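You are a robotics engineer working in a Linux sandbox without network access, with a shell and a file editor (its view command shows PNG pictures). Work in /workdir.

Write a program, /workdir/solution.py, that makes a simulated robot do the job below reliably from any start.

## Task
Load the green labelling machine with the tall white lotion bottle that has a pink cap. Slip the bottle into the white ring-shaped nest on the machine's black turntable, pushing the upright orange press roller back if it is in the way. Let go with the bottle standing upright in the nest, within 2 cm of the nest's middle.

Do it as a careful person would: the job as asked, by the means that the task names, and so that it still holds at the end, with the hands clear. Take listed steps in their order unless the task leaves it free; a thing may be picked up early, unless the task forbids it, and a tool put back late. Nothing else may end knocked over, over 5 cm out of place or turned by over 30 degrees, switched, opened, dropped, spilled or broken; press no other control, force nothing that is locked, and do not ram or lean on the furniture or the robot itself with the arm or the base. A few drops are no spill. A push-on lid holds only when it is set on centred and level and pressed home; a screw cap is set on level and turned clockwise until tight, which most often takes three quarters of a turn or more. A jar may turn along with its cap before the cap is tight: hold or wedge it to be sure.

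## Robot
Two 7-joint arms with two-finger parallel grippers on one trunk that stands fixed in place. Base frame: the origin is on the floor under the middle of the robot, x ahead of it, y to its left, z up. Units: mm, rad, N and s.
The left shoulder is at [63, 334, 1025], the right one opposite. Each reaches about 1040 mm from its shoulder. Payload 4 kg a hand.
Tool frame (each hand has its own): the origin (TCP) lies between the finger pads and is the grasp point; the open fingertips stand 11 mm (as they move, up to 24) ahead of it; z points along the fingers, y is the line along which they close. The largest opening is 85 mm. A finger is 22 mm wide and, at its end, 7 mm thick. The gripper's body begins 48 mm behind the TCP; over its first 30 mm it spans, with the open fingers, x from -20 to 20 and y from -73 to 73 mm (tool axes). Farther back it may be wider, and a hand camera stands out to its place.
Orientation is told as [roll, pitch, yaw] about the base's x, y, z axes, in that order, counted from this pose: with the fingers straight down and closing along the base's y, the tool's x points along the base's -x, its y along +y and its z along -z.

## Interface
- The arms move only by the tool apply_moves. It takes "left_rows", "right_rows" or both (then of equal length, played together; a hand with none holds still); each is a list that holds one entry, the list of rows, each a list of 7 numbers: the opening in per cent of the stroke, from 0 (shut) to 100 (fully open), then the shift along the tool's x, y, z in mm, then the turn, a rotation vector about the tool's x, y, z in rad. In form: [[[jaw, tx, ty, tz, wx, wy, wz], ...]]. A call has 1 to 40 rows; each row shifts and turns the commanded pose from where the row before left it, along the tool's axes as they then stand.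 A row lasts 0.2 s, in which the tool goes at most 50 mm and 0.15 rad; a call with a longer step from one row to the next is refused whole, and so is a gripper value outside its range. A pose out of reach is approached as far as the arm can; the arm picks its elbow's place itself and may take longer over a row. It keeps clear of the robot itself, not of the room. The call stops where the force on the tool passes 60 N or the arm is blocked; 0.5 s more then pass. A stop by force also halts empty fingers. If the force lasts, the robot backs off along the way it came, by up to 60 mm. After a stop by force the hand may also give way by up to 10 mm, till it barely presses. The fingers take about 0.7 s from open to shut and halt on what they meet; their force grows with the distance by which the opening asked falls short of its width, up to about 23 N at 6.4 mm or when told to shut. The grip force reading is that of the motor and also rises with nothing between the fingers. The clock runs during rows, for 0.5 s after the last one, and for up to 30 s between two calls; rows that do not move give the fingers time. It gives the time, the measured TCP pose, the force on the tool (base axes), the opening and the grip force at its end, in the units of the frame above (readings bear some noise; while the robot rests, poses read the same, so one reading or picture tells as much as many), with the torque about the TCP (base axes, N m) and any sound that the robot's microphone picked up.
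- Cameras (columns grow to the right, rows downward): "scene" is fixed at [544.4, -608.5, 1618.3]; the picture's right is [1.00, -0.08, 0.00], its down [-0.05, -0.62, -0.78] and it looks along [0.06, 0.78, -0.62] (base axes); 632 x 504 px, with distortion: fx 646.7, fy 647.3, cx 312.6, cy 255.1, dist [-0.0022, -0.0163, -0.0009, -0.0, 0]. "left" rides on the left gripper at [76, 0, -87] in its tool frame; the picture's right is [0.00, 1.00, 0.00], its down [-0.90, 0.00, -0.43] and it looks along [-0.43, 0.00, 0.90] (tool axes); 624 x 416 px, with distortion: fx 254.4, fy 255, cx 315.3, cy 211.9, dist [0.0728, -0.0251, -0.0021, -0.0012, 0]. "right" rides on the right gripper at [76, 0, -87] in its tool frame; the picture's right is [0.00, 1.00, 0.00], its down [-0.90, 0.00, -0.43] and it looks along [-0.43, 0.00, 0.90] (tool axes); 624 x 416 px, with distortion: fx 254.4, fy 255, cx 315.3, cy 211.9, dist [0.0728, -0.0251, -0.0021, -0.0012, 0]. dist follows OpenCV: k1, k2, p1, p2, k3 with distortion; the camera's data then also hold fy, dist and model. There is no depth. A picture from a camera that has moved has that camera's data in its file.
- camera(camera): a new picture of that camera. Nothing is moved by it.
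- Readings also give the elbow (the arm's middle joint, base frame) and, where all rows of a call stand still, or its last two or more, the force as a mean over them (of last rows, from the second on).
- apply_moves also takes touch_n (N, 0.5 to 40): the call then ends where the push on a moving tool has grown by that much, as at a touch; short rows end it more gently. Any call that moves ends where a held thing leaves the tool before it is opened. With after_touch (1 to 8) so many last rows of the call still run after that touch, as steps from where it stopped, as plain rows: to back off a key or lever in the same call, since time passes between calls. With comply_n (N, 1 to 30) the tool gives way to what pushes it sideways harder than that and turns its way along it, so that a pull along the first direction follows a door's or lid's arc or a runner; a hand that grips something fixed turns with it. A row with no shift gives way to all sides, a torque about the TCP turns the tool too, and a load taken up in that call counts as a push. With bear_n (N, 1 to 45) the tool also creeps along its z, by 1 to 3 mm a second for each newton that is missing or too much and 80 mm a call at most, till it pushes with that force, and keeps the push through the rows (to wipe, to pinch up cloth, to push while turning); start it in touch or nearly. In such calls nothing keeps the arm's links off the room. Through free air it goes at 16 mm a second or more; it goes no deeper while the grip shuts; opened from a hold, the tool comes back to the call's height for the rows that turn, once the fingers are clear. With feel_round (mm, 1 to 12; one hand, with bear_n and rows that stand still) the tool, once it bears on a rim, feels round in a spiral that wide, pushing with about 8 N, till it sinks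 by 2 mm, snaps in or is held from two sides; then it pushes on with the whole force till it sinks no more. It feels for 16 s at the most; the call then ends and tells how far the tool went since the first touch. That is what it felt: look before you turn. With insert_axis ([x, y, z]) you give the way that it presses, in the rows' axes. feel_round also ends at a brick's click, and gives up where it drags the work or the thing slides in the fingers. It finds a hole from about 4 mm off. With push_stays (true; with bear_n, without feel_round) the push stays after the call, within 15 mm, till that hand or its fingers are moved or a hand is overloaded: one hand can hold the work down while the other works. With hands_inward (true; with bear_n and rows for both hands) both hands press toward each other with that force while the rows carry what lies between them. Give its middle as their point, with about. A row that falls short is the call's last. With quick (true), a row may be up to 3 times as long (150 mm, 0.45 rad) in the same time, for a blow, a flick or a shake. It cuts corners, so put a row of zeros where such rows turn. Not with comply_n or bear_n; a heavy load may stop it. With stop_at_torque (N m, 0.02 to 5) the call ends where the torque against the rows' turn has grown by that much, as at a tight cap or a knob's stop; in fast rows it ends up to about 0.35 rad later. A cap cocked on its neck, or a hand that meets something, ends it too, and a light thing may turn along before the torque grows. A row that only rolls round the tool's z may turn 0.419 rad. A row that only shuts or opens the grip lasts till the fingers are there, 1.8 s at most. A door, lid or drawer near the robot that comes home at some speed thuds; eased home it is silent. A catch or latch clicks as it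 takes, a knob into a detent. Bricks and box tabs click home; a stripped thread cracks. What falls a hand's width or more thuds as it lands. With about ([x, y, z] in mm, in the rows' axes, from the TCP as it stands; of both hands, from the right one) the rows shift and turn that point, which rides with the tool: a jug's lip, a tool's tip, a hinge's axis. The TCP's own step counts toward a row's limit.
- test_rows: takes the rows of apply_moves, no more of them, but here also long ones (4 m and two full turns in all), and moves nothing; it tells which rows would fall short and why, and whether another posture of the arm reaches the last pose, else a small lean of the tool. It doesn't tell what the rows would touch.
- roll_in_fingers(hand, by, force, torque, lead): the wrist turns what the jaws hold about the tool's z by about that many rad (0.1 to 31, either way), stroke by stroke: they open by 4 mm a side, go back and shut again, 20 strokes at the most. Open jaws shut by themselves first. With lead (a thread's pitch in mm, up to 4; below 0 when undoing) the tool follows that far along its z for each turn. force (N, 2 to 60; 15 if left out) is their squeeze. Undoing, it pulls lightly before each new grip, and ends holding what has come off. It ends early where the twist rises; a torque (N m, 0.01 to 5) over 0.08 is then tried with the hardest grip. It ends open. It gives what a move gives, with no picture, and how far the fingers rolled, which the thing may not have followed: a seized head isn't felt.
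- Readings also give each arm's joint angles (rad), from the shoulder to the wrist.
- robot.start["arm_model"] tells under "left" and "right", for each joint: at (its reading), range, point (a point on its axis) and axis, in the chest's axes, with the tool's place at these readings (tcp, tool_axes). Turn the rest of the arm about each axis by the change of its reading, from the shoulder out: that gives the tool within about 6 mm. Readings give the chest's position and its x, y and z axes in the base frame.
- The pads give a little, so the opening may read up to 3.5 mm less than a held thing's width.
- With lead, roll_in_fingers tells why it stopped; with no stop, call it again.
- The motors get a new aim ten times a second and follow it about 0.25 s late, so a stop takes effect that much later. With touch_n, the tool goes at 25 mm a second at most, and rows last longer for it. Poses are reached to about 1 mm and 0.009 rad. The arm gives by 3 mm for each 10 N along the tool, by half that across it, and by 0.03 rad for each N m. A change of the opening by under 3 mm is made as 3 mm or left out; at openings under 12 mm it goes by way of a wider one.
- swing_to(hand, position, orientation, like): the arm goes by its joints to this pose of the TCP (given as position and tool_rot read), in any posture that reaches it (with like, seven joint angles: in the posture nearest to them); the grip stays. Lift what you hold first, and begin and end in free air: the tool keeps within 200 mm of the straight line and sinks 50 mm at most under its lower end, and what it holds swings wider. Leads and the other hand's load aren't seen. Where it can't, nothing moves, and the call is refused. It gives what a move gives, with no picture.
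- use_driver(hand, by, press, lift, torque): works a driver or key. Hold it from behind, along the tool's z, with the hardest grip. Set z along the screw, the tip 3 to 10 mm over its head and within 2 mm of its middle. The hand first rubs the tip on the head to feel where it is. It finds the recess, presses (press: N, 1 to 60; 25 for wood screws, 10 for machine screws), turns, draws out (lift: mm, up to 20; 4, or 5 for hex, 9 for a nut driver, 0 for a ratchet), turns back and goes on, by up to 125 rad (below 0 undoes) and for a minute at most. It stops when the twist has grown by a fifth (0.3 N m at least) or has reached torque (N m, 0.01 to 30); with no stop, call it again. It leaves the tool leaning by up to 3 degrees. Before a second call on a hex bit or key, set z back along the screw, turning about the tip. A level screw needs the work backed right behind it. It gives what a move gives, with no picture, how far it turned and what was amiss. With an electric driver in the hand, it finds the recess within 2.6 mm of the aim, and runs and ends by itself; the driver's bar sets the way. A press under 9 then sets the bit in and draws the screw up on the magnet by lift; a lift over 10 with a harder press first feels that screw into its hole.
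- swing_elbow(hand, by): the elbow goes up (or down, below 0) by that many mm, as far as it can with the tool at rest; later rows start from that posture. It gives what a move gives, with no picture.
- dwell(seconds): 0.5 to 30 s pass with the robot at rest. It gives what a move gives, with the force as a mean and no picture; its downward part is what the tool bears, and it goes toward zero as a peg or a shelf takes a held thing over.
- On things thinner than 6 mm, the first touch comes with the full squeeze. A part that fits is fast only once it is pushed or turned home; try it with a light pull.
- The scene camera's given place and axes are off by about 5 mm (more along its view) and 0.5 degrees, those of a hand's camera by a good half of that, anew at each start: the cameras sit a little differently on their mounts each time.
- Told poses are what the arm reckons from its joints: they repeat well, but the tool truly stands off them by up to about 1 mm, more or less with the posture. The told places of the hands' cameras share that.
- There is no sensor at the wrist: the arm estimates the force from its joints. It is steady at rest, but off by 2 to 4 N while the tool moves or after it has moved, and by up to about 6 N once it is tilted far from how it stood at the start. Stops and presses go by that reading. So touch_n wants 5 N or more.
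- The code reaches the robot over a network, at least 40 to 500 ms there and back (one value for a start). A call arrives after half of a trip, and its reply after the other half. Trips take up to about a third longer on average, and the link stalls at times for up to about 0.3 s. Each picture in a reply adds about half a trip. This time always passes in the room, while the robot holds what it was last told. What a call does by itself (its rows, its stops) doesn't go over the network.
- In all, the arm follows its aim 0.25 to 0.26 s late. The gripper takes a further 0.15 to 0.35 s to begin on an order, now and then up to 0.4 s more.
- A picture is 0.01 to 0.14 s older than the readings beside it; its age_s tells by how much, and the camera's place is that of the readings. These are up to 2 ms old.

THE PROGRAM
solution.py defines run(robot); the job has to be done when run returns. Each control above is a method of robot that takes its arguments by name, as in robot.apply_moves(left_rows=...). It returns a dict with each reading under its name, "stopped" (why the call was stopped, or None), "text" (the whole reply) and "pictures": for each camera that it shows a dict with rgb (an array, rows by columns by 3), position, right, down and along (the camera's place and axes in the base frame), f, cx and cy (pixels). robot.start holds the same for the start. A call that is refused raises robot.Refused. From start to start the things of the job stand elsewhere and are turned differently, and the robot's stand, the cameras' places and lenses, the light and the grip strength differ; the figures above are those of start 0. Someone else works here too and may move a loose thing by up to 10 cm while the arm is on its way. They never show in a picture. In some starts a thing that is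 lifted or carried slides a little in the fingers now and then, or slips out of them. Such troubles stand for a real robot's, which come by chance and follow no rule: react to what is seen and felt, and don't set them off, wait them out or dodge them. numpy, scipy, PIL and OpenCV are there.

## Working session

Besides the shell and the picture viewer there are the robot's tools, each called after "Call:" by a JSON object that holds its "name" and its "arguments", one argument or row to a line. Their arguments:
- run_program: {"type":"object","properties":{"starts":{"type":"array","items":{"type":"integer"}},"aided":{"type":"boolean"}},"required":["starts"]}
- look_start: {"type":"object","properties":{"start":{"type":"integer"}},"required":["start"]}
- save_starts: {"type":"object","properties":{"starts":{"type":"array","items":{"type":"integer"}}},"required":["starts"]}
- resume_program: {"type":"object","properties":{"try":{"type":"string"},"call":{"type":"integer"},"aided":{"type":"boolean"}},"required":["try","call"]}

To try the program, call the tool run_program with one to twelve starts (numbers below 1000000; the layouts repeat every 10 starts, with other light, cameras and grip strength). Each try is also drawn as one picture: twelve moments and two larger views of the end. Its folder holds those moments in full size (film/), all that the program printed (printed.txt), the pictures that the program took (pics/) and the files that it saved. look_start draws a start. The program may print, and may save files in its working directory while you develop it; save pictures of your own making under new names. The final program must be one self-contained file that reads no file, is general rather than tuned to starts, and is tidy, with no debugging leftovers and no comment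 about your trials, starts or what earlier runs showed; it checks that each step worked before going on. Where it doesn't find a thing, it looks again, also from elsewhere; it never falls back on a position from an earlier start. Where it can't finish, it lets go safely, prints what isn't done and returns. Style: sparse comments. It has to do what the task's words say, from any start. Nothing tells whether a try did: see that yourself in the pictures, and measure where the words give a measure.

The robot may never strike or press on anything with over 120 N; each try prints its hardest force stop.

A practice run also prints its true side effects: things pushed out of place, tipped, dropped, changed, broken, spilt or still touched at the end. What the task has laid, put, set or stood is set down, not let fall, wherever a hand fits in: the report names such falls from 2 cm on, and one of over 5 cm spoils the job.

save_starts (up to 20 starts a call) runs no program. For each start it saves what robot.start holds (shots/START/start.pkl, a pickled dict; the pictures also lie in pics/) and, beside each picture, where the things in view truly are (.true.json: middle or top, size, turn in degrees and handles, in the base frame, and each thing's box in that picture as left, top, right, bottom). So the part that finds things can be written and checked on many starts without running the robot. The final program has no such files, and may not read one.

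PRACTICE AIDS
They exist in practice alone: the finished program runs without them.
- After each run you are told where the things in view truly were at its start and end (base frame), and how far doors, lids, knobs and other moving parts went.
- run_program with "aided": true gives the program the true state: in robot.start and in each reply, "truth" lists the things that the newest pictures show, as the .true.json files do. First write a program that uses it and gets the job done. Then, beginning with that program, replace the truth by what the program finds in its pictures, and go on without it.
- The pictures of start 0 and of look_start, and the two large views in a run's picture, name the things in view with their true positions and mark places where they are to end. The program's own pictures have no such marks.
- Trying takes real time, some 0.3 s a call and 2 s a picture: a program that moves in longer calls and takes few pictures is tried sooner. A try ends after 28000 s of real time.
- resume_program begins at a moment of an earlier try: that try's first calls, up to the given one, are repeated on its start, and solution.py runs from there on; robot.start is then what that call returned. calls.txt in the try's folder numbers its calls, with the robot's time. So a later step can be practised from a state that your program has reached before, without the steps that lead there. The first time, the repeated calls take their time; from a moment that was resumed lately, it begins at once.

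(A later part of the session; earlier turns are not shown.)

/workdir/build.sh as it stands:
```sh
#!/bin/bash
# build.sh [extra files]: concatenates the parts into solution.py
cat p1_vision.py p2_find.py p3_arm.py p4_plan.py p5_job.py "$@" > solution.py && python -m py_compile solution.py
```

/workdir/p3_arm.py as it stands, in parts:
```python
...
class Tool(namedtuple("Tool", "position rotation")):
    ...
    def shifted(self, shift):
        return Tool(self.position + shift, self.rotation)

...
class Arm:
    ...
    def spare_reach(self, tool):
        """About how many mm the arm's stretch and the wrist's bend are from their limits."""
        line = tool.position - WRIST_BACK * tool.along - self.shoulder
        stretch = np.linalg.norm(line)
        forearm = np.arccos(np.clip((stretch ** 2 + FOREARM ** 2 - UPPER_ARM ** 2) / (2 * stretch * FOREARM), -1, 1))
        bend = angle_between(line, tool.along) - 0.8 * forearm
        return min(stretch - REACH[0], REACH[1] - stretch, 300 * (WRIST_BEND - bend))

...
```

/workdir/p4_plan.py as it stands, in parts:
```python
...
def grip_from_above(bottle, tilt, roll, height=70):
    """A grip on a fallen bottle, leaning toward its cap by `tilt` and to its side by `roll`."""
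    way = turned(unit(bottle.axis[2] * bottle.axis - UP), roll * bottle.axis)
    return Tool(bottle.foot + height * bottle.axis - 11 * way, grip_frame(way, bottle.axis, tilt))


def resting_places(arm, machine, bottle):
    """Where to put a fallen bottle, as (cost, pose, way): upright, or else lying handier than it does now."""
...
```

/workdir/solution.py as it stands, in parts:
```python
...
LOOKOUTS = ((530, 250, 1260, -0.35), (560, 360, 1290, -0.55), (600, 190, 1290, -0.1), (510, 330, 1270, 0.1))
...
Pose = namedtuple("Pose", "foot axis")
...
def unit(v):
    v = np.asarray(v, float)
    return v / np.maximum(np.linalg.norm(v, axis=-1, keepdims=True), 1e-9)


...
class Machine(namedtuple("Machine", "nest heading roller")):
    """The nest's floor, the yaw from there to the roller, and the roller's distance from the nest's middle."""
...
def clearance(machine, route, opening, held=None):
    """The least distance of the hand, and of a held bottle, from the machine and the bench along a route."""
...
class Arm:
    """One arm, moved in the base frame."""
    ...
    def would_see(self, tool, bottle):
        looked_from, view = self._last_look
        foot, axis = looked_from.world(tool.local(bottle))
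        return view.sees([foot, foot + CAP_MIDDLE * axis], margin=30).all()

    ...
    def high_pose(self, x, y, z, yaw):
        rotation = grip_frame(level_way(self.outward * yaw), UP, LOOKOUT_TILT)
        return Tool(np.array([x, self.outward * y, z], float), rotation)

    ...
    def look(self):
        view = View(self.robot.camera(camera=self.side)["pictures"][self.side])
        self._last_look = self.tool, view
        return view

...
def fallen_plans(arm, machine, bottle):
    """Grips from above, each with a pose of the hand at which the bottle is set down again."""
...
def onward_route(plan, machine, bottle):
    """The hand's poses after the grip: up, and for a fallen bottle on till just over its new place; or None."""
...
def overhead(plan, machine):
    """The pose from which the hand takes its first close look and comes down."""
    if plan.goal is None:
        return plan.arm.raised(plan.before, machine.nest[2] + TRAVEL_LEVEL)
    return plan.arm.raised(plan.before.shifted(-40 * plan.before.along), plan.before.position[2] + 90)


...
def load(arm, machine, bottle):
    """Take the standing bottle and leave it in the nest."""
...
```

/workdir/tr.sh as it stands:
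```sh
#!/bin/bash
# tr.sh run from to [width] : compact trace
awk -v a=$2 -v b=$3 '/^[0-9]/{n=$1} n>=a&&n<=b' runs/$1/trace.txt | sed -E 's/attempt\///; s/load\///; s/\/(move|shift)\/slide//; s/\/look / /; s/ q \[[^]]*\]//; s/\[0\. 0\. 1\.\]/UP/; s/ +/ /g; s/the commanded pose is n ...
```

View /workdir/runs/017_start61/film.png

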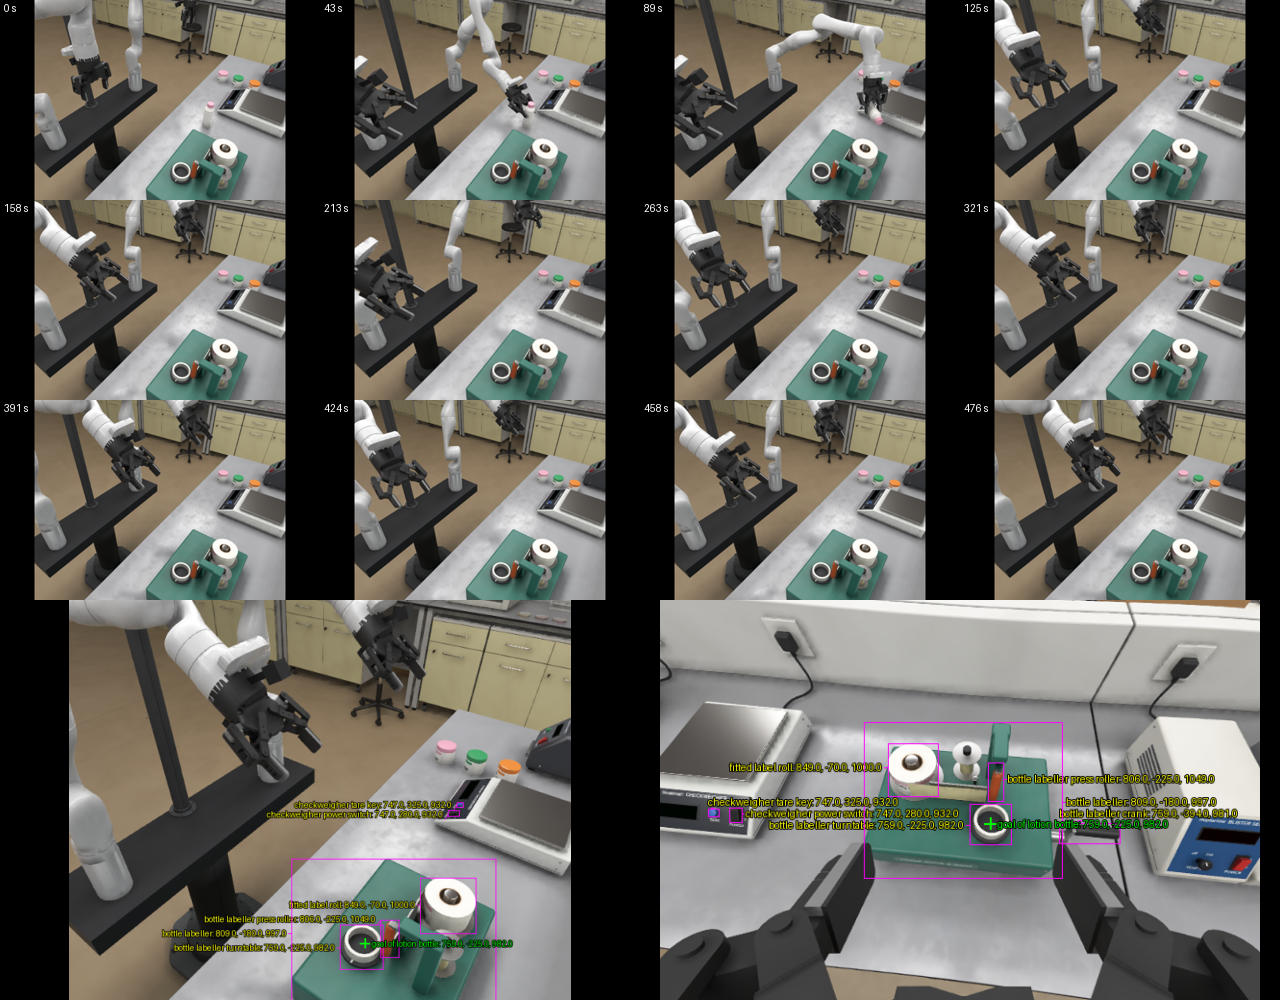

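```bash
cd /workdir && ./tr.sh 017_start62 28 110 150 | grep -E "best_plan|stopped|survey.*[0-9]$" | uniq | sed 's/F \[[^]]*\]//; s/stopped in.*/STOP/' | head -16; echo; ./tr.sh 017_start63 24 104 150 | grep -E "best_plan|stopped|left survey|find_bottle|stand_up |set_down" | uniq | sed 's/F \[[^]]*\]//; s/stopped in.*/STOP/' | head -44; echo;  ./tr.sh 017_start67 80 100 150 | grep clear_nest | grep -v cam
```

```text
30 cam left survey [759, 312, 913] 90
31 cam right survey [759, 312, 913] 90
 = best_plan left 1.79 [762 312 919] [ 0.17 0.01 -0.99] cam [-0.98 -0.04 -0.17] 66 goal [703 258 953] [ 0.98 -0.12 -0.17]
42 80.4 l stand_up/take [763 312 931]  w 65.9 g 0.1 STOP
48 cam left survey [759, 312, 913] 90
49 cam right survey [759, 312, 913] 90
 = best_plan left 2.48 [762 313 918] [ 0.64 0.02 -0.77] cam [-0.77 -0.03 -0.64] 66 goal [668 264 954] [ 0.76 -0.09 -0.64]
60 112 l stand_up/take [761 311 929]  w 65.9 g 0.3 STOP
66 cam left survey [759, 312, 913] 90
67 cam right survey [759, 312, 913] 90
 = best_plan left 3.89 [763 309 917] [ 0.33 0.24 -0.91] cam [-0.94 0.05 -0.33] 66 goal [751 256 950] [ 0.93 -0.11 -0.34]

27 cam left survey [718, 131, 913] 90
 = find_bottle [667 178 912] [ 0.74 -0.68 0. ] 
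31 cam left survey [718, 131, 913] 90
 = find_bottle [667 180 912] [ 0.74 -0.67 -0.01] 
35 cam left survey [718, 131, 913] 90
 = find_bottle [667 179 914] [ 0.74 -0.68 -0. ] 
 = best_plan right 4.24 [714 127 923] [ 0.22 0.5 -0.83] cam [ 0.79 -0.6 -0.15] 66 goal [703 125 952] [ 0.8 0.57 -0.17]
 = find_bottle [663 178 914] [ 0.73 -0.68 0. ] 
 = find_bottle None 
49 cam left survey [718, 43.0, 913] 90
 = find_bottle [762 99.69 913] [-0.64 -0.77 -0. ] 
 = best_plan left 1.72 [716 46.55 924] [ 0.4 0.32 -0.86] cam [-0.5 -0.71 -0.5 ] 66 goal [702 50.16 953 ] [ 0.79 -0.35 -0.5 ]
 = find_bottle [763 99.41 909] [-0.64 -0.77 0.02] 
 = find_bottle [763 99.65 910 ] [-0.64 -0.77 0.01] 
 = find_bottle [763 99.55 909 ] [-0.64 -0.77 0. ] 
63 144 l stand_up [697 31. 967]  w 37.6 g 0.1 STOP
64 146 l stand_up/set_down/let_go/set_jaws [697 31. 967]  w 66.4 g 0.0 
65 148 l stand_up/set_down/let_go [ 676 15. 1011 ]  w 66.4 g 0.0 
71 cam left survey [696, 38.0, 913] 90
 = find_bottle [740 93.98 911] [-0.61 -0.79 -0. ] 
 = best_plan right 2.02 [697 38.48 922] [ 0.21 0.27 -0.94] cam [-0.57 -0.74 -0.34] 66 goal [704 32.92 953] [ 0.82 0.47 -0.34]
 = find_bottle [738 93.91 915] [-0.61 -0.79 0.02] 
 = find_bottle [738 93.75 915 ] [-0.61 -0.79 0.01] 
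 = find_bottle [738 94.01 915] [-0.61 -0.79 0.01] 
85 191 r stand_up [686 25.1 969]  w 44.5 g 22.2 
86 193 r stand_up [ 687 24.3 1035]  w 44.5 g 22.6 
87 201 r stand_up [ 703 32.8 1036]  w 44.5 g 22.5 
88 203 r stand_up [ 706 35. 1001]  w 44.0 g 22.1 
89 204 r stand_up/set_down/slide [707 35.1 995]  w 44.0 g 22.0 STOP
90 206 r stand_up/set_down/let_go/set_jaws [707 35.1 997]  w 66.4 g 0.1 
91 209 r stand_up/set_down/let_go [ 666 11.5 1012]  w 66.4 g 0.0 
97 cam left survey [716, 40.0, 960] 0
 = find_bottle [717 40.74 889] UP 
 = best_plan right 2.55 [713 38.25 971] [ 0.79 0.45 -0.42] cam [0.37 0.21 0.91] 85.0

80 145 r clear_nest/measure_machine/measure_machine/look_at_nest [ 742 -228 1157] F [ 0. -1. -1.] w 85.1 g 0.1 
82 147 r clear_nest/measure_machine/measure_machine/look_at_nest [ 781 -226 1105] F [-0. -1. -1.] w 85.1 g 0.1 
84 148 r clear_nest [ 768 -228 1105 ] F [ 0. 0. -1.] w 85.1 g 0.1 
85 150 r clear_nest/set_jaws [ 768 -227 1105 ] F [-0. 0. -1.] w 0.0 g 18.8 
86 152 r clear_nest [ 782 -226 1056] F [ 1. 0. -1.] w 0.0 g 19.0 
87 156 r clear_nest/slide [ 816 -227 1055] F [ 1. -1. -2.] w 0.0 g 19.1 
88 157 r clear_nest [ 751 -227 1085] F [ 1. -1. -0.] w 0.0 g 18.6 
89 160 r clear_nest/set_jaws [ 751 -227 1085] F [ 1. -1. -0.] w 85.1 g 0.1 
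90 161 r clear_nest/measure_machine/measure_machine/look_at_nest [ 735 -226 1165] F [1. 1. 0.] w 85.1 g 0.0 
92 162 r clear_nest/measure_machine/measure_machine/look_at_nest [ 782 -227 1104] F [-0. -1. -1.] w 85.1 g 0.1 
```

```bash
cd /workdir && awk '/^[0-9]/{n=$1} n>=25&&n<=37' runs/017_start63/trace.txt | cut -c1-170 | grep -v find_; cat > t14.py <<'EOF'
import pickle,numpy as np,collections,sys
import solution as S
from solution import *
start=pickle.load(open('shots/3/start.pkl','rb'))
class R:
    start=start; Refused=KeyError
    def test_rows(s,**k): return {'text':''}
    def camera(s,camera): return s.start
def arms_at(k=0):
    arms=[Arm(R(),s) for s in ('left','right')]
    for a in arms: a.look(); a.tool=a.high_pose(*LOOKOUTS[k])
    return arms
if __name__=='__main__':
    m=Machine(np.array([859.,-125,982]),0.,44.); b=Pose(np.array([667.,178,912]),unit([.74,-.68,0]))
    for a in arms_at():
        c=collections.Counter()
        for p in fallen_plans(a,m,b):
            ap=[overhead(p,m),p.before]
            c[(all(a.would_see(t,b) for t in ap), onward_route(p,m,b) is not None, bool(clearance(m,[a.tool]+ap,p.opening)>=5))]+=1
        print(a.side,c)
EOF
./build.sh; python t14.py
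```

```text
25 61.1 l survey/swing [ 530.1  249.9 1259.5] F [ 0. -2.  0.] w 85.1 g 0.0 q [-2.   0.3 -2.3  1.7  0.2  0.7  0.1] 
26 66.6 r survey/swing [ 530.3 -250.3 1260.2] F [-1. -2. -0.] w 84.8 g 0.1 q [-2.   0.3 -2.3  1.7  0.2  0.7  0.1] 
27   cam left survey/look [718.0, 131.0, 913.0] 90
28   cam right survey/look [718.0, 131.0, 913.0] 90
29 71.8 l survey/swing [ 560.1  359.7 1290.1] F [ 0. -2.  1.] w 85.1 g 0.1 q [-1.6  0.4 -1.7  1.4 -0.1  1.   0.7] 
30 74.7 r survey/swing [ 560.2 -359.7 1290.2] F [-1. -1. -1.] w 84.8 g 0.0 q [-1.6  0.4 -1.7  1.4 -0.1  1.   0.7] 
31   cam left survey/look [718.0, 131.0, 913.0] 90
32   cam right survey/look [718.0, 131.0, 913.0] 90
33 80.3 l survey/swing [ 599.7  190.1 1290.3] F [-1.  0.  0.] w 85.1 g 0.1 q [-1.6 -0.1 -1.7  1.4 -0.   0.8 -0.1] 
34 83.7 r survey/swing [ 600.1 -190.1 1289.7] F [-1. -1. -0.] w 84.8 g 0.1 q [-1.6 -0.1 -1.7  1.4 -0.1  0.8 -0.1] 
35   cam left survey/look [718.0, 131.0, 913.0] 90
36   cam right survey/look [718.0, 131.0, 913.0] 90
37   test every row is in reach
    = best_plan right 4.24 [714.73 127.51 923.56] [ 0.22  0.5  -0.83] cam [ 0.79 -0.6  -0.15] 66 goal [703.38 125.4  952.39] [ 0.8   0.57 -0.17]
left Counter()
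right Counter()
```

```bash
cd /workdir && cat > t15.py <<'EOF'
from t14 import *
np.set_printoptions(precision=2,suppress=True)
m=Machine(np.array([859.,-125,982]),0.,44.); b=Pose(np.array([667.,178,912]),unit([.74,-.68,0]))
for a in arms_at():
    print(a.side,a.shoulder,[(round(c,1),p.foot,p.axis) for c,p,w in resting_places(a,m,b)][:8])
    for tilt in (-40,-30,-20,-10,0,10):
        print(tilt,[ (round(min(a.spare_reach(g),a.spare_reach(g.shifted(-50*g.along)))), round(clearance(m,[g],46))) for g in (grip_from_above(b,np.radians(tilt),np.radians(r)) for r in (-20,-7,0,7,20))])
EOF
python t15.py
```

```text
left [  57.   334.4 1024.9] [(np.float64(0.2), array([709.  , 130.64, 890.  ]), array([0., 0., 1.])), (np.float64(0.7), array([709.  , 130.64, 890.  ]), array([0., 0., 1.])), (np.float64(0.7), array([709.  , 130.64, 890.  ]), array([0., 0., 1.])), (np.float64(11.3), array([688.12,  63.82, 913.  ]), array([0.3 , 0.95, 0.  ])), (np.float64(10.2), array([724.32,  62.33, 913.  ]), array([-0.22,  0.98,  0.  ])), (np.float64(10.2), array([756.42,  79.15, 913.  ]), array([-0.68,  0.74,  0.  ])), (np.float64(10.2), array([775.81, 109.76, 913.  ]), array([-0.95,  0.3 ,  0.  ])), (np.float64(10.2), array([777.3 , 145.96, 913.  ]), array([-0.98, -0.22,  0.  ]))]
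-40 [(135, 1), (166, 7), (183, 10), (200, 7), (168, 1)]
-30 [(87, 0), (122, 6), (139, 10), (157, 6), (187, 0)]
-20 [(33, 0), (70, 7), (90, 10), (110, 7), (140, 0)]
-10 [(-20, 1), (16, 8), (35, 11), (55, 8), (88, 1)]
0 [(-71, 3), (-37, 9), (-19, 13), (-1, 9), (31, 3)]
10 [(-119, 1), (-88, -1), (-71, 4), (-54, 8), (-25, 1)]
right [  63.1 -334.5 1024.9] [(np.float64(0.2), array([709.  , 130.64, 890.  ]), array([0., 0., 1.])), (np.float64(0.7), array([709.  , 130.64, 890.  ]), array([0., 0., 1.])), (np.float64(0.7), array([709.  , 130.64, 890.  ]), array([0., 0., 1.])), (np.float64(0.7), array([718.54, 130.64, 890.  ]), array([0., 0., 1.])), (np.float64(1.2), array([718.54, 130.64, 890.  ]), array([0., 0., 1.])), (np.float64(1.2), array([718.54, 130.64, 890.  ]), array([0., 0., 1.])), (np.float64(0.4), array([713.77, 130.64, 890.  ]), array([0., 0., 1.])), (np.float64(0.9), array([713.77, 130.64, 890.  ]), array([0., 0., 1.]))]
-40 [(-180, 1), (-121, 7), (-87, 10), (-53, 7), (8, 1)]
-30 [(-196, 0), (-131, 6), (-94, 10), (-55, 6), (13, 0)]
-20 [(-212, 0), (-142, 7), (-102, 10), (-61, 7), (14, 0)]
-10 [(-226, 1), (-154, 8), (-112, 11), (-69, 8), (8, 1)]
0 [(-238, 3), (-166, 9), (-124, 13), (-81, 9), (-2, 3)]
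10 [(-248, 1), (-177, -1), (-137, 4), (-96, 8), (-17, 1)]
```

```bash
cd /workdir && ls && wc -l p*.py && cat build.sh && cat p1_vision.py p2_find.py
```

```text
__pycache__
base.py
build.sh
dev_loop.py
dev_move.py
dev_roller.py
dev_tail.py
dev_tip.py
dv.py
ev.py
ev2.py
explore.py
good_011.py
kin.py
mont.py
p1_vision.py
p2_find.py
p3_arm.py
p4_plan.py
p5_job.py
pics
runs
shots
solution.py
start0
t1.py
t10.py
t11.py
t12.py
t13.py
t14.py
t15.py
t2.py
t3.py
t4.py
t5.py
t6.py
t7.py
t8.py
t9.py
tr.sh
util.py
vis0.py
  243 p1_vision.py
  214 p2_find.py
  218 p3_arm.py
  122 p4_plan.py
  298 p5_job.py
 1095 total
#!/bin/bash
# build.sh [extra files]: concatenates the parts into solution.py
cat p1_vision.py p2_find.py p3_arm.py p4_plan.py p5_job.py "$@" > solution.py && python -m py_compile solution.py
"""Stand the lotion bottle in the nest of the labelling machine. Units: mm, rad, N; base frame."""
from collections import namedtuple
from contextlib import suppress
from functools import lru_cache
from itertools import product

import cv2
import numpy as np
from scipy.ndimage import map_coordinates
from scipy.spatial.transform import Rotation

UP = np.array([0.0, 0.0, 1.0])

# Round parts as (height, radius) profiles: the bottle's from its foot, the machine's from the nest's floor.
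BODY = ((0, 21.0), (0.6, 22.2), (2, 22.7), (106, 22.7), (110, 21.5))
CAP = ((122.5, 14.75), (139.7, 14.75), (140, 14.6))
ROLLER = ((22, 7.8), (100, 7.8))
BODY_RADIUS, CAP_MIDDLE = 23.0, 131.5
RING_INNER, RING_OUTER, RING_HEIGHT = 25.0, 31.0, 20.0
ROLLER_BACK = 44.0
BENCH_LEVEL, DECK_LEVEL = -92.0, -7.0

# The machine as boxes (x0, x1, y0, y1, top) round the nest's floor, x pointing to the roller.
MACHINE = np.array([(-70, 170, -135, 225, DECK_LEVEL),  # housing
                    (-30, 30, -230, -135, 25),          # crank
                    (-31, 31, -31, 31, RING_HEIGHT),    # nest
                    (40, 145, 0, 205, 55),              # label roll, tape and spool
                    (36, 135, -16, 16, 123)])           # roller and gantry
# The part of the bench beside and before the machine where a fallen bottle is set down, in the same axes.
WORK_AREA = ((-150, -60), (60, 380))

TOOL_DOWN = np.diag([-1.0, 1.0, -1.0])
STROKE, UPPER_ARM, FOREARM, WRIST_BACK = 85.0, 421.0, 314.0, 310.0
REACH, WRIST_BEND = (300.0, 720.0), 1.95
ELBOW_OUT = [-1.6, 0.33, -1.85, 1.82, 0.13, 0.29, 0.19]
TILT, LOOKOUT_TILT = np.radians([25, 37])
GRIP_HEIGHT, HIGHEST_GRIP = 82.0, 115.0
SQUEEZE = 38.0  # gives the full grip force on the body, yet stays clear of the cap
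TRAVEL_LEVEL, HEADROOM = 175.0, 22.0
# Poses high over the bench: x, y outward, z, yaw outward.
LOOKOUTS = ((530, 250, 1260, -0.35), (560, 360, 1290, -0.55), (600, 190, 1290, -0.1), (510, 330, 1270, 0.1))
PARKED = (560, 400, 1260, -0.5)
ATTEMPTS = 12

Pose = namedtuple("Pose", "foot axis")
Blob = namedtuple("Blob", "centre area width")
Plan = namedtuple("Plan", "cost arm opening before grip goal")


def unit(v):
    v = np.asarray(v, float)
    return v / np.maximum(np.linalg.norm(v, axis=-1, keepdims=True), 1e-9)


def flat(v):
    return np.asarray(v, float) * [1, 1, 0]


def level_way(yaw):
    return np.array([np.cos(yaw), np.sin(yaw), 0.0])


def yaw_of(v):
    return float(np.arctan2(v[1], v[0]))


def angle_between(a, b):
    return float(np.arccos(np.clip(unit(a) @ unit(b), -1, 1)))


def turned(v, rotvec):
    return Rotation.from_rotvec(rotvec).apply(v)


def circle(pose, height, radius, count=48):
    u = unit(np.cross(pose.axis, UP if abs(pose.axis[2]) < 0.7 else [1, 0, 0]))
    t = np.linspace(0, 2 * np.pi, count, endpoint=False)[:, None]
    return pose.foot + height * pose.axis + radius * (np.cos(t) * u + np.sin(t) * np.cross(pose.axis, u))


class View:
    """A white-balanced picture with its camera model and colour maps."""

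    def __init__(self, picture):
        self.origin = np.array(picture["position"], float)
        u, _, vt = np.linalg.svd(np.array([picture["right"], picture["down"], picture["along"]], float))
        self.axes = u @ vt
        self.f = float(picture["f"])
        self.matrix = np.array([[self.f, 0, picture["cx"]], [0, picture.get("fy", self.f), picture["cy"]], [0, 0, 1]])
        self.dist = np.array(picture.get("dist", np.zeros(5)), float)
        rgb = self._balanced(np.asarray(picture["rgb"], np.float32))
        self.light = rgb.min(2) / max(np.percentile(rgb.min(2), 95), 1)
        smooth = cv2.GaussianBlur(rgb, (0, 0), 0.8)
        r, g, b = np.moveaxis(smooth, 2, 0) / (smooth.max(2) + 15)
        self.pink = np.clip(np.minimum(r - g + 2 * (b - g), 4 * (r - g)) / 0.45, 0, 1) * (g > 0.4) * (self.light > 0.2)
        self.orange = np.clip(np.minimum((r - g - 0.05) / 0.4, (g - b) / 0.12), 0, 1)
        self.green = np.clip(np.minimum((g - r) / 0.25, (g - b + 0.03) / 0.06), 0, 1)
        self.white = self.light * np.clip(2 - np.ptp([r, g, b], axis=0) / 0.12, 0, 1)

    @staticmethod
    def _balanced(rgb):
        px = cv2.blur(rgb, (3, 3))[::4, ::4].reshape(-1, 3)
        px = px[(px.min(1) > 50) & (px.max(1) < 250)]
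        cast = np.ones(3)
        for spread in (0.25, 0.15):
            grey = px[np.ptp(px / cast, axis=1) < spread * (px / cast).max(1)]
            if len(grey) > 100:
                cast = np.median(grey / grey.mean(1, keepdims=True), axis=0)
        clipped = np.clip((rgb.max(2, keepdims=True) - 240) / 15, 0, 1)
        return (rgb / (cast + (1 - cast) * 0.6 * clipped)).astype(np.float32)

    def project(self, points):
        c = (np.asarray(points, float) - self.origin) @ self.axes.T
        x, y = np.moveaxis(c[..., :2] / np.maximum(c[..., 2:], 1.0), -1, 0)
        r2 = np.minimum(x * x + y * y, 2.5)
        k1, k2, p1, p2, k3 = self.dist
        s = 1 + r2 * (k1 + r2 * (k2 + r2 * k3))
        xy = np.stack([x * s + 2 * p1 * x * y + p2 * (r2 + 2 * x * x),
                       y * s + 2 * p2 * x * y + p1 * (r2 + 2 * y * y)], -1)
        return np.clip(xy, -5, 5) * np.diag(self.matrix)[:2] + self.matrix[:2, 2]

    def ray(self, pixel):
        xy = cv2.undistortPoints(np.array([[pixel]], float), self.matrix, self.dist)[0, 0]
        return unit(np.append(xy, 1) @ self.axes)

    def at_height(self, pixel, z):
        ray = self.ray(pixel)
        return self.origin + ray * (z - self.origin[2]) / min(ray[2], -0.02)

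    def pixel_size(self, point):
        return max((point - self.origin) @ self.axes[2], 1.0) / self.f

    def sees(self, points, margin=3):
        uv = self.project(points)
        return np.all((uv > margin) & (uv < np.array(self.light.shape[::-1]) - margin), axis=-1)

    def read(self, layer, pixels):
        return map_coordinates(getattr(self, layer), [pixels[..., 1], pixels[..., 0]], order=1, mode="nearest")

    def region(self, pose, profile):
        """Mask of the picture that a round part covers."""
        uv = self.project(np.vstack([circle(pose, h, r, 24) for h, r in profile]))
        mask = np.zeros(self.light.shape, np.uint8)
        cv2.fillConvexPoly(mask, cv2.convexHull(np.round(uv * 16).astype(np.int32)), 1, shift=4)
        return mask


def blobs(mask, least):
    _, _, stats, centres = cv2.connectedComponentsWithStats(mask.astype(np.uint8), connectivity=4)
    found = [Blob(c, s[cv2.CC_STAT_AREA], s[cv2.CC_STAT_WIDTH]) for c, s in zip(centres[1:], stats[1:])]
    return sorted((b for b in found if b.area >= least), key=lambda b: -b.area)


def silhouette(view, pose, profile, count):
    """Evenly spread points of a convex round part's outline, and their outward normals in the picture."""
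    points = np.vstack([circle(pose, h, r) for h, r in profile])
    local = (points - view.origin) @ view.axes.T
    ideal = local[:, :2] / np.maximum(local[:, 2:], 1.0)
    hull = cv2.convexHull(ideal.astype(np.float32), returnPoints=False)[:, 0]
    hull = np.append(hull, hull[0])
    run = np.append(0, np.cumsum(np.linalg.norm(np.diff(ideal[hull], axis=0), axis=1)))
    spots = np.linspace(0, run[-1], count, endpoint=False)
    here, before, after = (np.stack([np.interp((spots + d) % max(run[-1], 1e-9), run, c) for c in points[hull].T], 1)
                           for d in np.array([0, -0.01, 0.01]) * run[-1])
    normals = unit(view.project(after) - view.project(before))[:, ::-1] * [1, -1]
    return here, normals


def cap_edges(view, pose):
    return [(*silhouette(view, pose, CAP, 60), (("pink", 1), ("light", 0.6)))]


def bottle_edges(view, pose):
    points, normals = silhouette(view, pose, BODY, 110)
    low = (points - pose.foot) @ pose.axis < BODY[-2][0] - 4
    return cap_edges(view, pose) + [(points[low], normals[low], (("light", 2), ("light", -1.2)))]


def roller_edges(view, pose):
    points, normals = silhouette(view, pose, ROLLER, 70)
    low = (points - pose.foot) @ pose.axis < ROLLER[-1][0] - 3
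    return [(points[low], normals[low], (("orange", 1),))]


def ring_edges(view, pose):
    """Those edges of the ring's top face that stand against the dark, not against the ring's own wall."""
    edges = []
    for radius, side in ((RING_INNER, -1), (RING_OUTER, 1)):
        points = circle(pose, RING_HEIGHT, radius, 90)
        away = side * unit(flat(points - pose.foot))
        uv = view.project(points)
        normals = unit(np.roll(uv, -1, 0) - np.roll(uv, 1, 0))[:, ::-1] * [1, -1]
        normals *= np.sign(np.sum(normals * (view.project(points + away) - uv), 1, keepdims=True))
        wall = np.sum(normals * (view.project(points - RING_HEIGHT * UP) - uv), 1)
        edges.append((points[wall < 0.3], normals[wall < 0.3], (("light", 1),)))
    return edges


def edge_offsets(view, points, normals, layers, reach):
    """How far along each normal one of the weighted layers falls off most, and how much to trust that."""
    steps = np.arange(-reach - 1, reach + 1.01, 0.25)
    pixels = view.project(points)[:, None] + steps[:, None] * normals[:, None]
    values = np.array([weight * view.read(layer, pixels) for layer, weight in layers])
    fall, steps = (values[..., :-8] - values[..., 8:]).max(0), steps[4:-4]
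    peak = np.argmax(fall * np.exp(-0.5 * (steps / reach) ** 2), 1)
    height = fall[np.arange(len(fall)), peak]
    share = np.clip(fall - 0.6 * height[:, None], 0, None) * (np.abs(steps - steps[peak, None]) < 1.6) + 1e-9
    trust = np.clip(height / 0.16 - 0.2, 0, 1) * view.sees(points)
    return share @ steps / share.sum(1), trust


def fit_edges(views, edges_of, pose, shifts, turns=(), reach=6.0):
    """Move a pose along the shifts and about the turns till its edges lie on the pictures' edges.

    A shift's or turn's length is how uncertain it is. Returns the pose and the share of edges that match.
    """
    motions = [(s, np.zeros(3)) for s in shifts] + [(np.zeros(3), t) for t in turns]
    done = np.zeros(len(motions))
    for span in reach * np.array([1, 1, 0.7, 0.5, 0.35, 0.25, 0.25]):
        pivot = pose.foot + CAP_MIDDLE * pose.axis
        slopes, offsets, trusts = [], [], []
        for view in views:
            width = max(2.0, span / view.pixel_size(pivot - 60 * pose.axis))
            for points, normals, layers in edges_of(view, pose):
                uv = view.project(points)
                moved = [view.project(points + 1e-3 * (s + np.cross(t, points - pivot))) for s, t in motions]
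                slopes.append(np.stack([np.sum(normals * (m - uv), 1) * 1e3 for m in moved], 1))
                offset, trust = edge_offsets(view, points, normals, layers, width)
                offsets.append(offset)
                trusts.append(trust)
        parts = np.cumsum([len(o) for o in offsets])[:-1]
        slopes, offsets, trusts = np.vstack(slopes), np.concatenate(offsets), np.concatenate(trusts)
        step = np.zeros(len(motions))
        for scale in (8, 4, 2, 1, 0.7):
            weight = 0.3 * trusts / (1 + ((offsets - slopes @ step) / scale) ** 2) ** 2
            step = np.linalg.solve(slopes.T * weight @ slopes + np.eye(len(step)), slopes.T * weight @ offsets - done)
        done += step
        shift, turn = np.tensordot(step, np.array(motions), 1)
        axis = turned(pose.axis, turn)
        pose = Pose(pivot + shift - CAP_MIDDLE * axis, axis)
    matches = np.split((np.abs(offsets - slopes @ step) < 1.2) & (trusts > 0.3), parts)
    return pose, float(np.mean([m.sum() / max(len(m), 25) for m in matches]))



class Machine(namedtuple("Machine", "nest heading roller")):
    """The nest's floor, the yaw from there to the roller, and the roller's distance from the nest's middle."""

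    def local(self, points):
        way = level_way(self.heading)
        return (np.reshape(points, (-1, 3)) - self.nest) @ np.array([way, (-way[1], way[0], 0), UP]).T

    def at_level(self, point, level):
        return flat(point) + (self.nest[2] + level) * UP

    def gaps(self, points):
        """Distance of each point from each of the machine's boxes, below 0 inside."""
        x, y, z = self.local(points).T[:, :, None]
        out = np.stack([np.maximum(MACHINE[:, 0] - x, x - MACHINE[:, 1]),
                        np.maximum(MACHINE[:, 2] - y, y - MACHINE[:, 3]), z - MACHINE[:, 4]])
        return np.linalg.norm(np.maximum(out, 0), axis=0) + np.minimum(out.max(0), 0)

    def room_near(self, point):
        """The nearest point under which a bottle stands freely, on the bench or on the housing."""
        steps = [r * level_way(yaw) for r in range(0, 250, 10) for yaw in np.radians(np.arange(0, 360, 30))]
        gaps = self.gaps(self.at_level(point + steps, BENCH_LEVEL))
        free = np.minimum(np.abs(gaps[:, 0]), gaps[:, 1:].min(1)) > BODY_RADIUS + 15
        return point + steps[np.argmax(free)]


def in_workspace(point):
    return 350 < point[0] < 1250 and abs(point[1]) < 750 and 650 < point[2] < 1250


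def ring_score(view, nests):
    """How much each place looks like a white ring, dark inside and outside, on green."""
    near = unit(flat(view.origin - nests))[:, None]
    side = np.cross(near, UP)

    def read(layer, radius, height, degrees):
        t = np.radians(degrees)[:, None]
        points = nests[:, None] + height * UP + radius * (np.cos(t) * near + np.sin(t) * side)
        return view.read(layer, view.project(points))

    rim = np.sort(read("white", 28, RING_HEIGHT, np.arange(0, 360, 20)), 1)[:, 2:8].mean(1)
    inside = read("light", 18, RING_HEIGHT, np.arange(-50, 51, 25)).mean(1)
    outside = np.sort(read("light", 37, RING_HEIGHT, np.arange(80, 281, 20)), 1)[:, 4:9].mean(1)
    green = read("green", 55, DECK_LEVEL, np.arange(-90, 91, 15)).mean(1)
    return (rim - np.maximum(inside, outside)) * np.minimum(green / 0.5, 1) * view.sees(nests)


def find_nest(views):
    """The middle of the nest's floor, or None."""
    found = []
    for view in views:
        on_green = cv2.blur(view.green, (71, 71)) > 0.15
        dark = (view.light < 0.38) & (view.green < 0.4) & on_green
        for blob in blobs(dark, 15)[:40]:
            ray = view.ray(blob.centre)
            centres = view.origin + np.geomspace(120, 1400, 100)[:, None] * ray - RING_HEIGHT / 2 * UP
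            nests = np.array([c for c in centres if in_workspace(c)]).reshape(-1, 3)
            scores = ring_score(view, nests) if len(nests) else [0]
            if max(scores) > 0.12:
                pose, match = fit_edges([view], ring_edges, Pose(nests[np.argmax(scores)], UP), 40 * np.eye(3))
                found.append((match * ring_score(view, pose.foot[None])[0], match, pose, view))
    found = sorted((f for f in found if f[0] > 0.12 and f[1] > 0.7), key=lambda f: -f[0])
    if not found:
        return None
    best = found[0][2].foot
    rays = [(view.origin, unit(pose.foot - view.origin)) for _, _, pose, view in found
            if np.linalg.norm(pose.foot - best) < 0.12 * np.linalg.norm(best - view.origin)]
    across = [np.eye(3) - np.outer(ray, ray) for _, ray in rays]
    return np.linalg.solve(sum(across) + 0.005 * np.eye(3),
                           sum(a @ origin for a, (origin, _) in zip(across, rays)) + 0.005 * best)


def find_machine(views, nest):
    """The machine's pose, told by where the roller stands beside the nest, or None."""
    spots = nest + np.array([(x, y, 0) for x, y in product(np.arange(-60, 61, 2.0), repeat=2)])
    column = spots[:, None] + np.linspace(28, 94, 8)[:, None] * UP
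    scores = sum(view.read("orange", view.project(column)).mean(1) for view in views)
    if scores.max() < 0.5:
        return None
    guess = Pose(spots[scores > 0.92 * scores.max()].mean(0), UP)
    pose, match = fit_edges(views, roller_edges, guess, 10 * np.eye(3)[:2], reach=4)
    way = flat(pose.foot - nest)
    distance = float(np.linalg.norm(way))
    return Machine(nest, yaw_of(way), distance) if match > 0.3 and 8 < distance < ROLLER_BACK + 15 else None


def cap_score(view, cap):
    """How pink the picture is at a supposed cap, and not round it. Glare may whiten the greater part of it."""
    facing = Pose(cap, unit(view.origin - cap))
    pixels = view.project([circle(facing, 0, r, 12) for r in (6, 11, 24)])
    pink = np.minimum(view.read("pink", pixels) / 0.5, 1)
    glare = np.clip((view.read("light", pixels) - 0.75) / 0.2, 0, 1)
    inner = np.maximum(pink, glare)[:2].mean() * min(pink[:2].mean() / 0.2, 1)
    return (inner - pink[2].mean()) * view.sees(cap)


def body_score(view, pose):
    """How much the white body stands out at a supposed bottle."""
    spine = pose.foot + np.linspace(8, 100, 12)[:, None] * pose.axis
    side = unit(np.cross(spine - view.origin, pose.axis))
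    inner, outer = (view.read("white", view.project([spine + r * side, spine - r * side])) for r in (17, 29))
    return np.clip(inner - outer, -0.05, 0.2).mean() + 0.1 * inner.mean()


def lean_of(pose):
    return angle_between(pose.axis, UP)


def is_upright(pose):
    return lean_of(pose) < 0.15


def fit_bottle(view, pose):
    """Refine the pose of a bottle that stands, leans or lies. Its match is 0 unless the cap shows."""
    shifts = np.diag([20, 20, 8])
    tipping = 0.15 if lean_of(pose) < 1.45 else 0.03
    turns = () if is_upright(pose) else (0.2 * UP, tipping * unit(np.cross(pose.axis, UP)))
    pose, _ = fit_edges([view], cap_edges, pose, shifts * [1, 1, 0.3])
    pose, match = fit_edges([view], bottle_edges, pose, shifts, turns)
    return pose, match * (cap_score(view, pose.foot + CAP_MIDDLE * pose.axis) > 0.6)


def cap_places(view, spot):
    """Where a cap's middle is if all of it shows pink at this spot, or only its shaded side."""
    return spot, spot + 11 * unit(flat(spot - view.origin))


def bottle_guesses(view, machine, lean):
    """Poses with this lean, on the bench or the machine, that would put the cap on one of the pink blobs."""
    yaws = np.radians(np.arange(0, 360, 8)) if lean else [0]
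    axes = [np.cos(lean) * UP + np.sin(lean) * level_way(yaw) for yaw in yaws]
    for blob, level in product(blobs(view.pink > 0.35, 20)[:10], (BENCH_LEVEL, DECK_LEVEL / 2)):
        height = level + CAP_MIDDLE * np.cos(lean) + BODY_RADIUS * np.sin(lean)
        spot = view.at_height(blob.centre, machine.nest[2] + height)
        if not (in_workspace(spot) and 120 < blob.area * view.pixel_size(spot) ** 2 < 1900):
            continue
        for cap in cap_places(view, spot):
            if cap_score(view, cap) < 0.45:
                continue
            pose = max((Pose(cap - CAP_MIDDLE * a, a) for a in axes), key=lambda p: body_score(view, p))
            middle = pose.foot + 50 * pose.axis
            over_deck = machine.gaps(machine.at_level(middle, BENCH_LEVEL))[0, 0] < 5
            if machine.gaps([cap, middle]).min() > 3 and over_deck == (level > BENCH_LEVEL):
                yield pose


def doubt_about(pose, machine, expected):
    """What speaks against a pose: another lean than expected, nothing to lean on; 1 if it lies in the machine."""
    gap = machine.gaps(pose.foot + np.linspace(35, CAP_MIDDLE, 8)[:, None] * pose.axis).min()
    if gap < 8:
        return 1.0
    lean = lean_of(pose)
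    slant = 0 if is_upright(pose) or lean > 1.45 else 0.1 if gap < BODY_RADIUS + 12 else 0.3
    return slant + 0.15 * min(abs(lean - (lean_of(expected) if expected else 0)) / 0.5, 1)


def find_bottle(views, machine, expected=None):
    """The bottle's pose, or None."""
    if expected is not None:
        pose, match = fit_bottle(views[0], expected)
        if match > 0.8:
            return pose
    best, best_score = None, 0.0
    for lean in np.radians([0, 90, 70, 52, 34]):
        for view in views:
            for guess in bottle_guesses(view, machine, lean):
                pose, match = fit_bottle(view, guess)
                doubt = doubt_about(pose, machine, expected)
                if match < 0.6 or doubt >= 1:
                    continue
                others = [fit_edges([v], bottle_edges, pose, 6 * np.eye(3)) for v in views
                          if v is not view and cap_score(v, pose.foot + CAP_MIDDLE * pose.axis) > 0.5]
                score = match + sum(m for _, m in others) + 2 * body_score(view, pose) - doubt
                if score > best_score:
                    feet = [pose.foot] + [p.foot for p, m in others if m > 0.6]
                    best, best_score = Pose(np.mean(feet, 0), pose.axis), score
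        if best_score > 1.85:
            break
    return best


def find_in_hand(view, tcp, rotation, expected):
    """The pose of the bottle between the fingers, where it may have slid or swung; None if it isn't there."""
    ahead, closing, along = rotation.T
    shifts, turns = (20 * ahead, 20 * along, 5 * closing), (0.3 * closing, 0.02 * along)

    def fit(guess):
        pose, _ = fit_edges([view], cap_edges, guess, shifts, (0.1 * closing,), reach=4)
        pose, match = fit_edges([view], bottle_edges, pose, shifts, turns, reach=4)
        between = np.linalg.norm(np.cross(tcp - pose.foot, pose.axis)) < 35
        return match * between * (cap_score(view, pose.foot + CAP_MIDDLE * pose.axis) > 0.6), pose

    tries = [fit(expected)]
    if tries[0][0] < 0.75:
        for blob in blobs(view.pink > 0.35, 400)[:1]:
            ray = view.ray(blob.centre)
            spot = view.origin + ray * view.f * 2 * CAP[0][1] / blob.width / (ray @ view.axes[2])
            for cap, swing in product(cap_places(view, spot), np.radians([0, -8, 8, -18, 18, -32, 32, -50, 50])):
                axis = turned(expected.axis, swing * closing)
                tries.append(fit(Pose(cap - CAP_MIDDLE * axis, axis)))
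    match, pose = max(tries, key=lambda t: t[0])
    return pose if match > 0.4 else None


def ring_shows(view, nest, bottle):
    """Whether the ring, white against its turntable, shows round the bottle's foot."""
    covered = cv2.dilate(view.region(bottle, BODY), np.ones((5, 5), np.uint8))
    rim = view.project(circle(Pose(nest, UP), RING_HEIGHT, 28, 36))
    table = view.project(circle(Pose(nest, UP), 0, 36, 36))
    free = map_coordinates(covered, [rim[:, 1], rim[:, 0]], order=0) == 0
    bright = view.read("white", rim) > view.read("light", table) + 0.15
    return np.sum(free & bright) >= max(5, 0.5 * np.sum(free))
```

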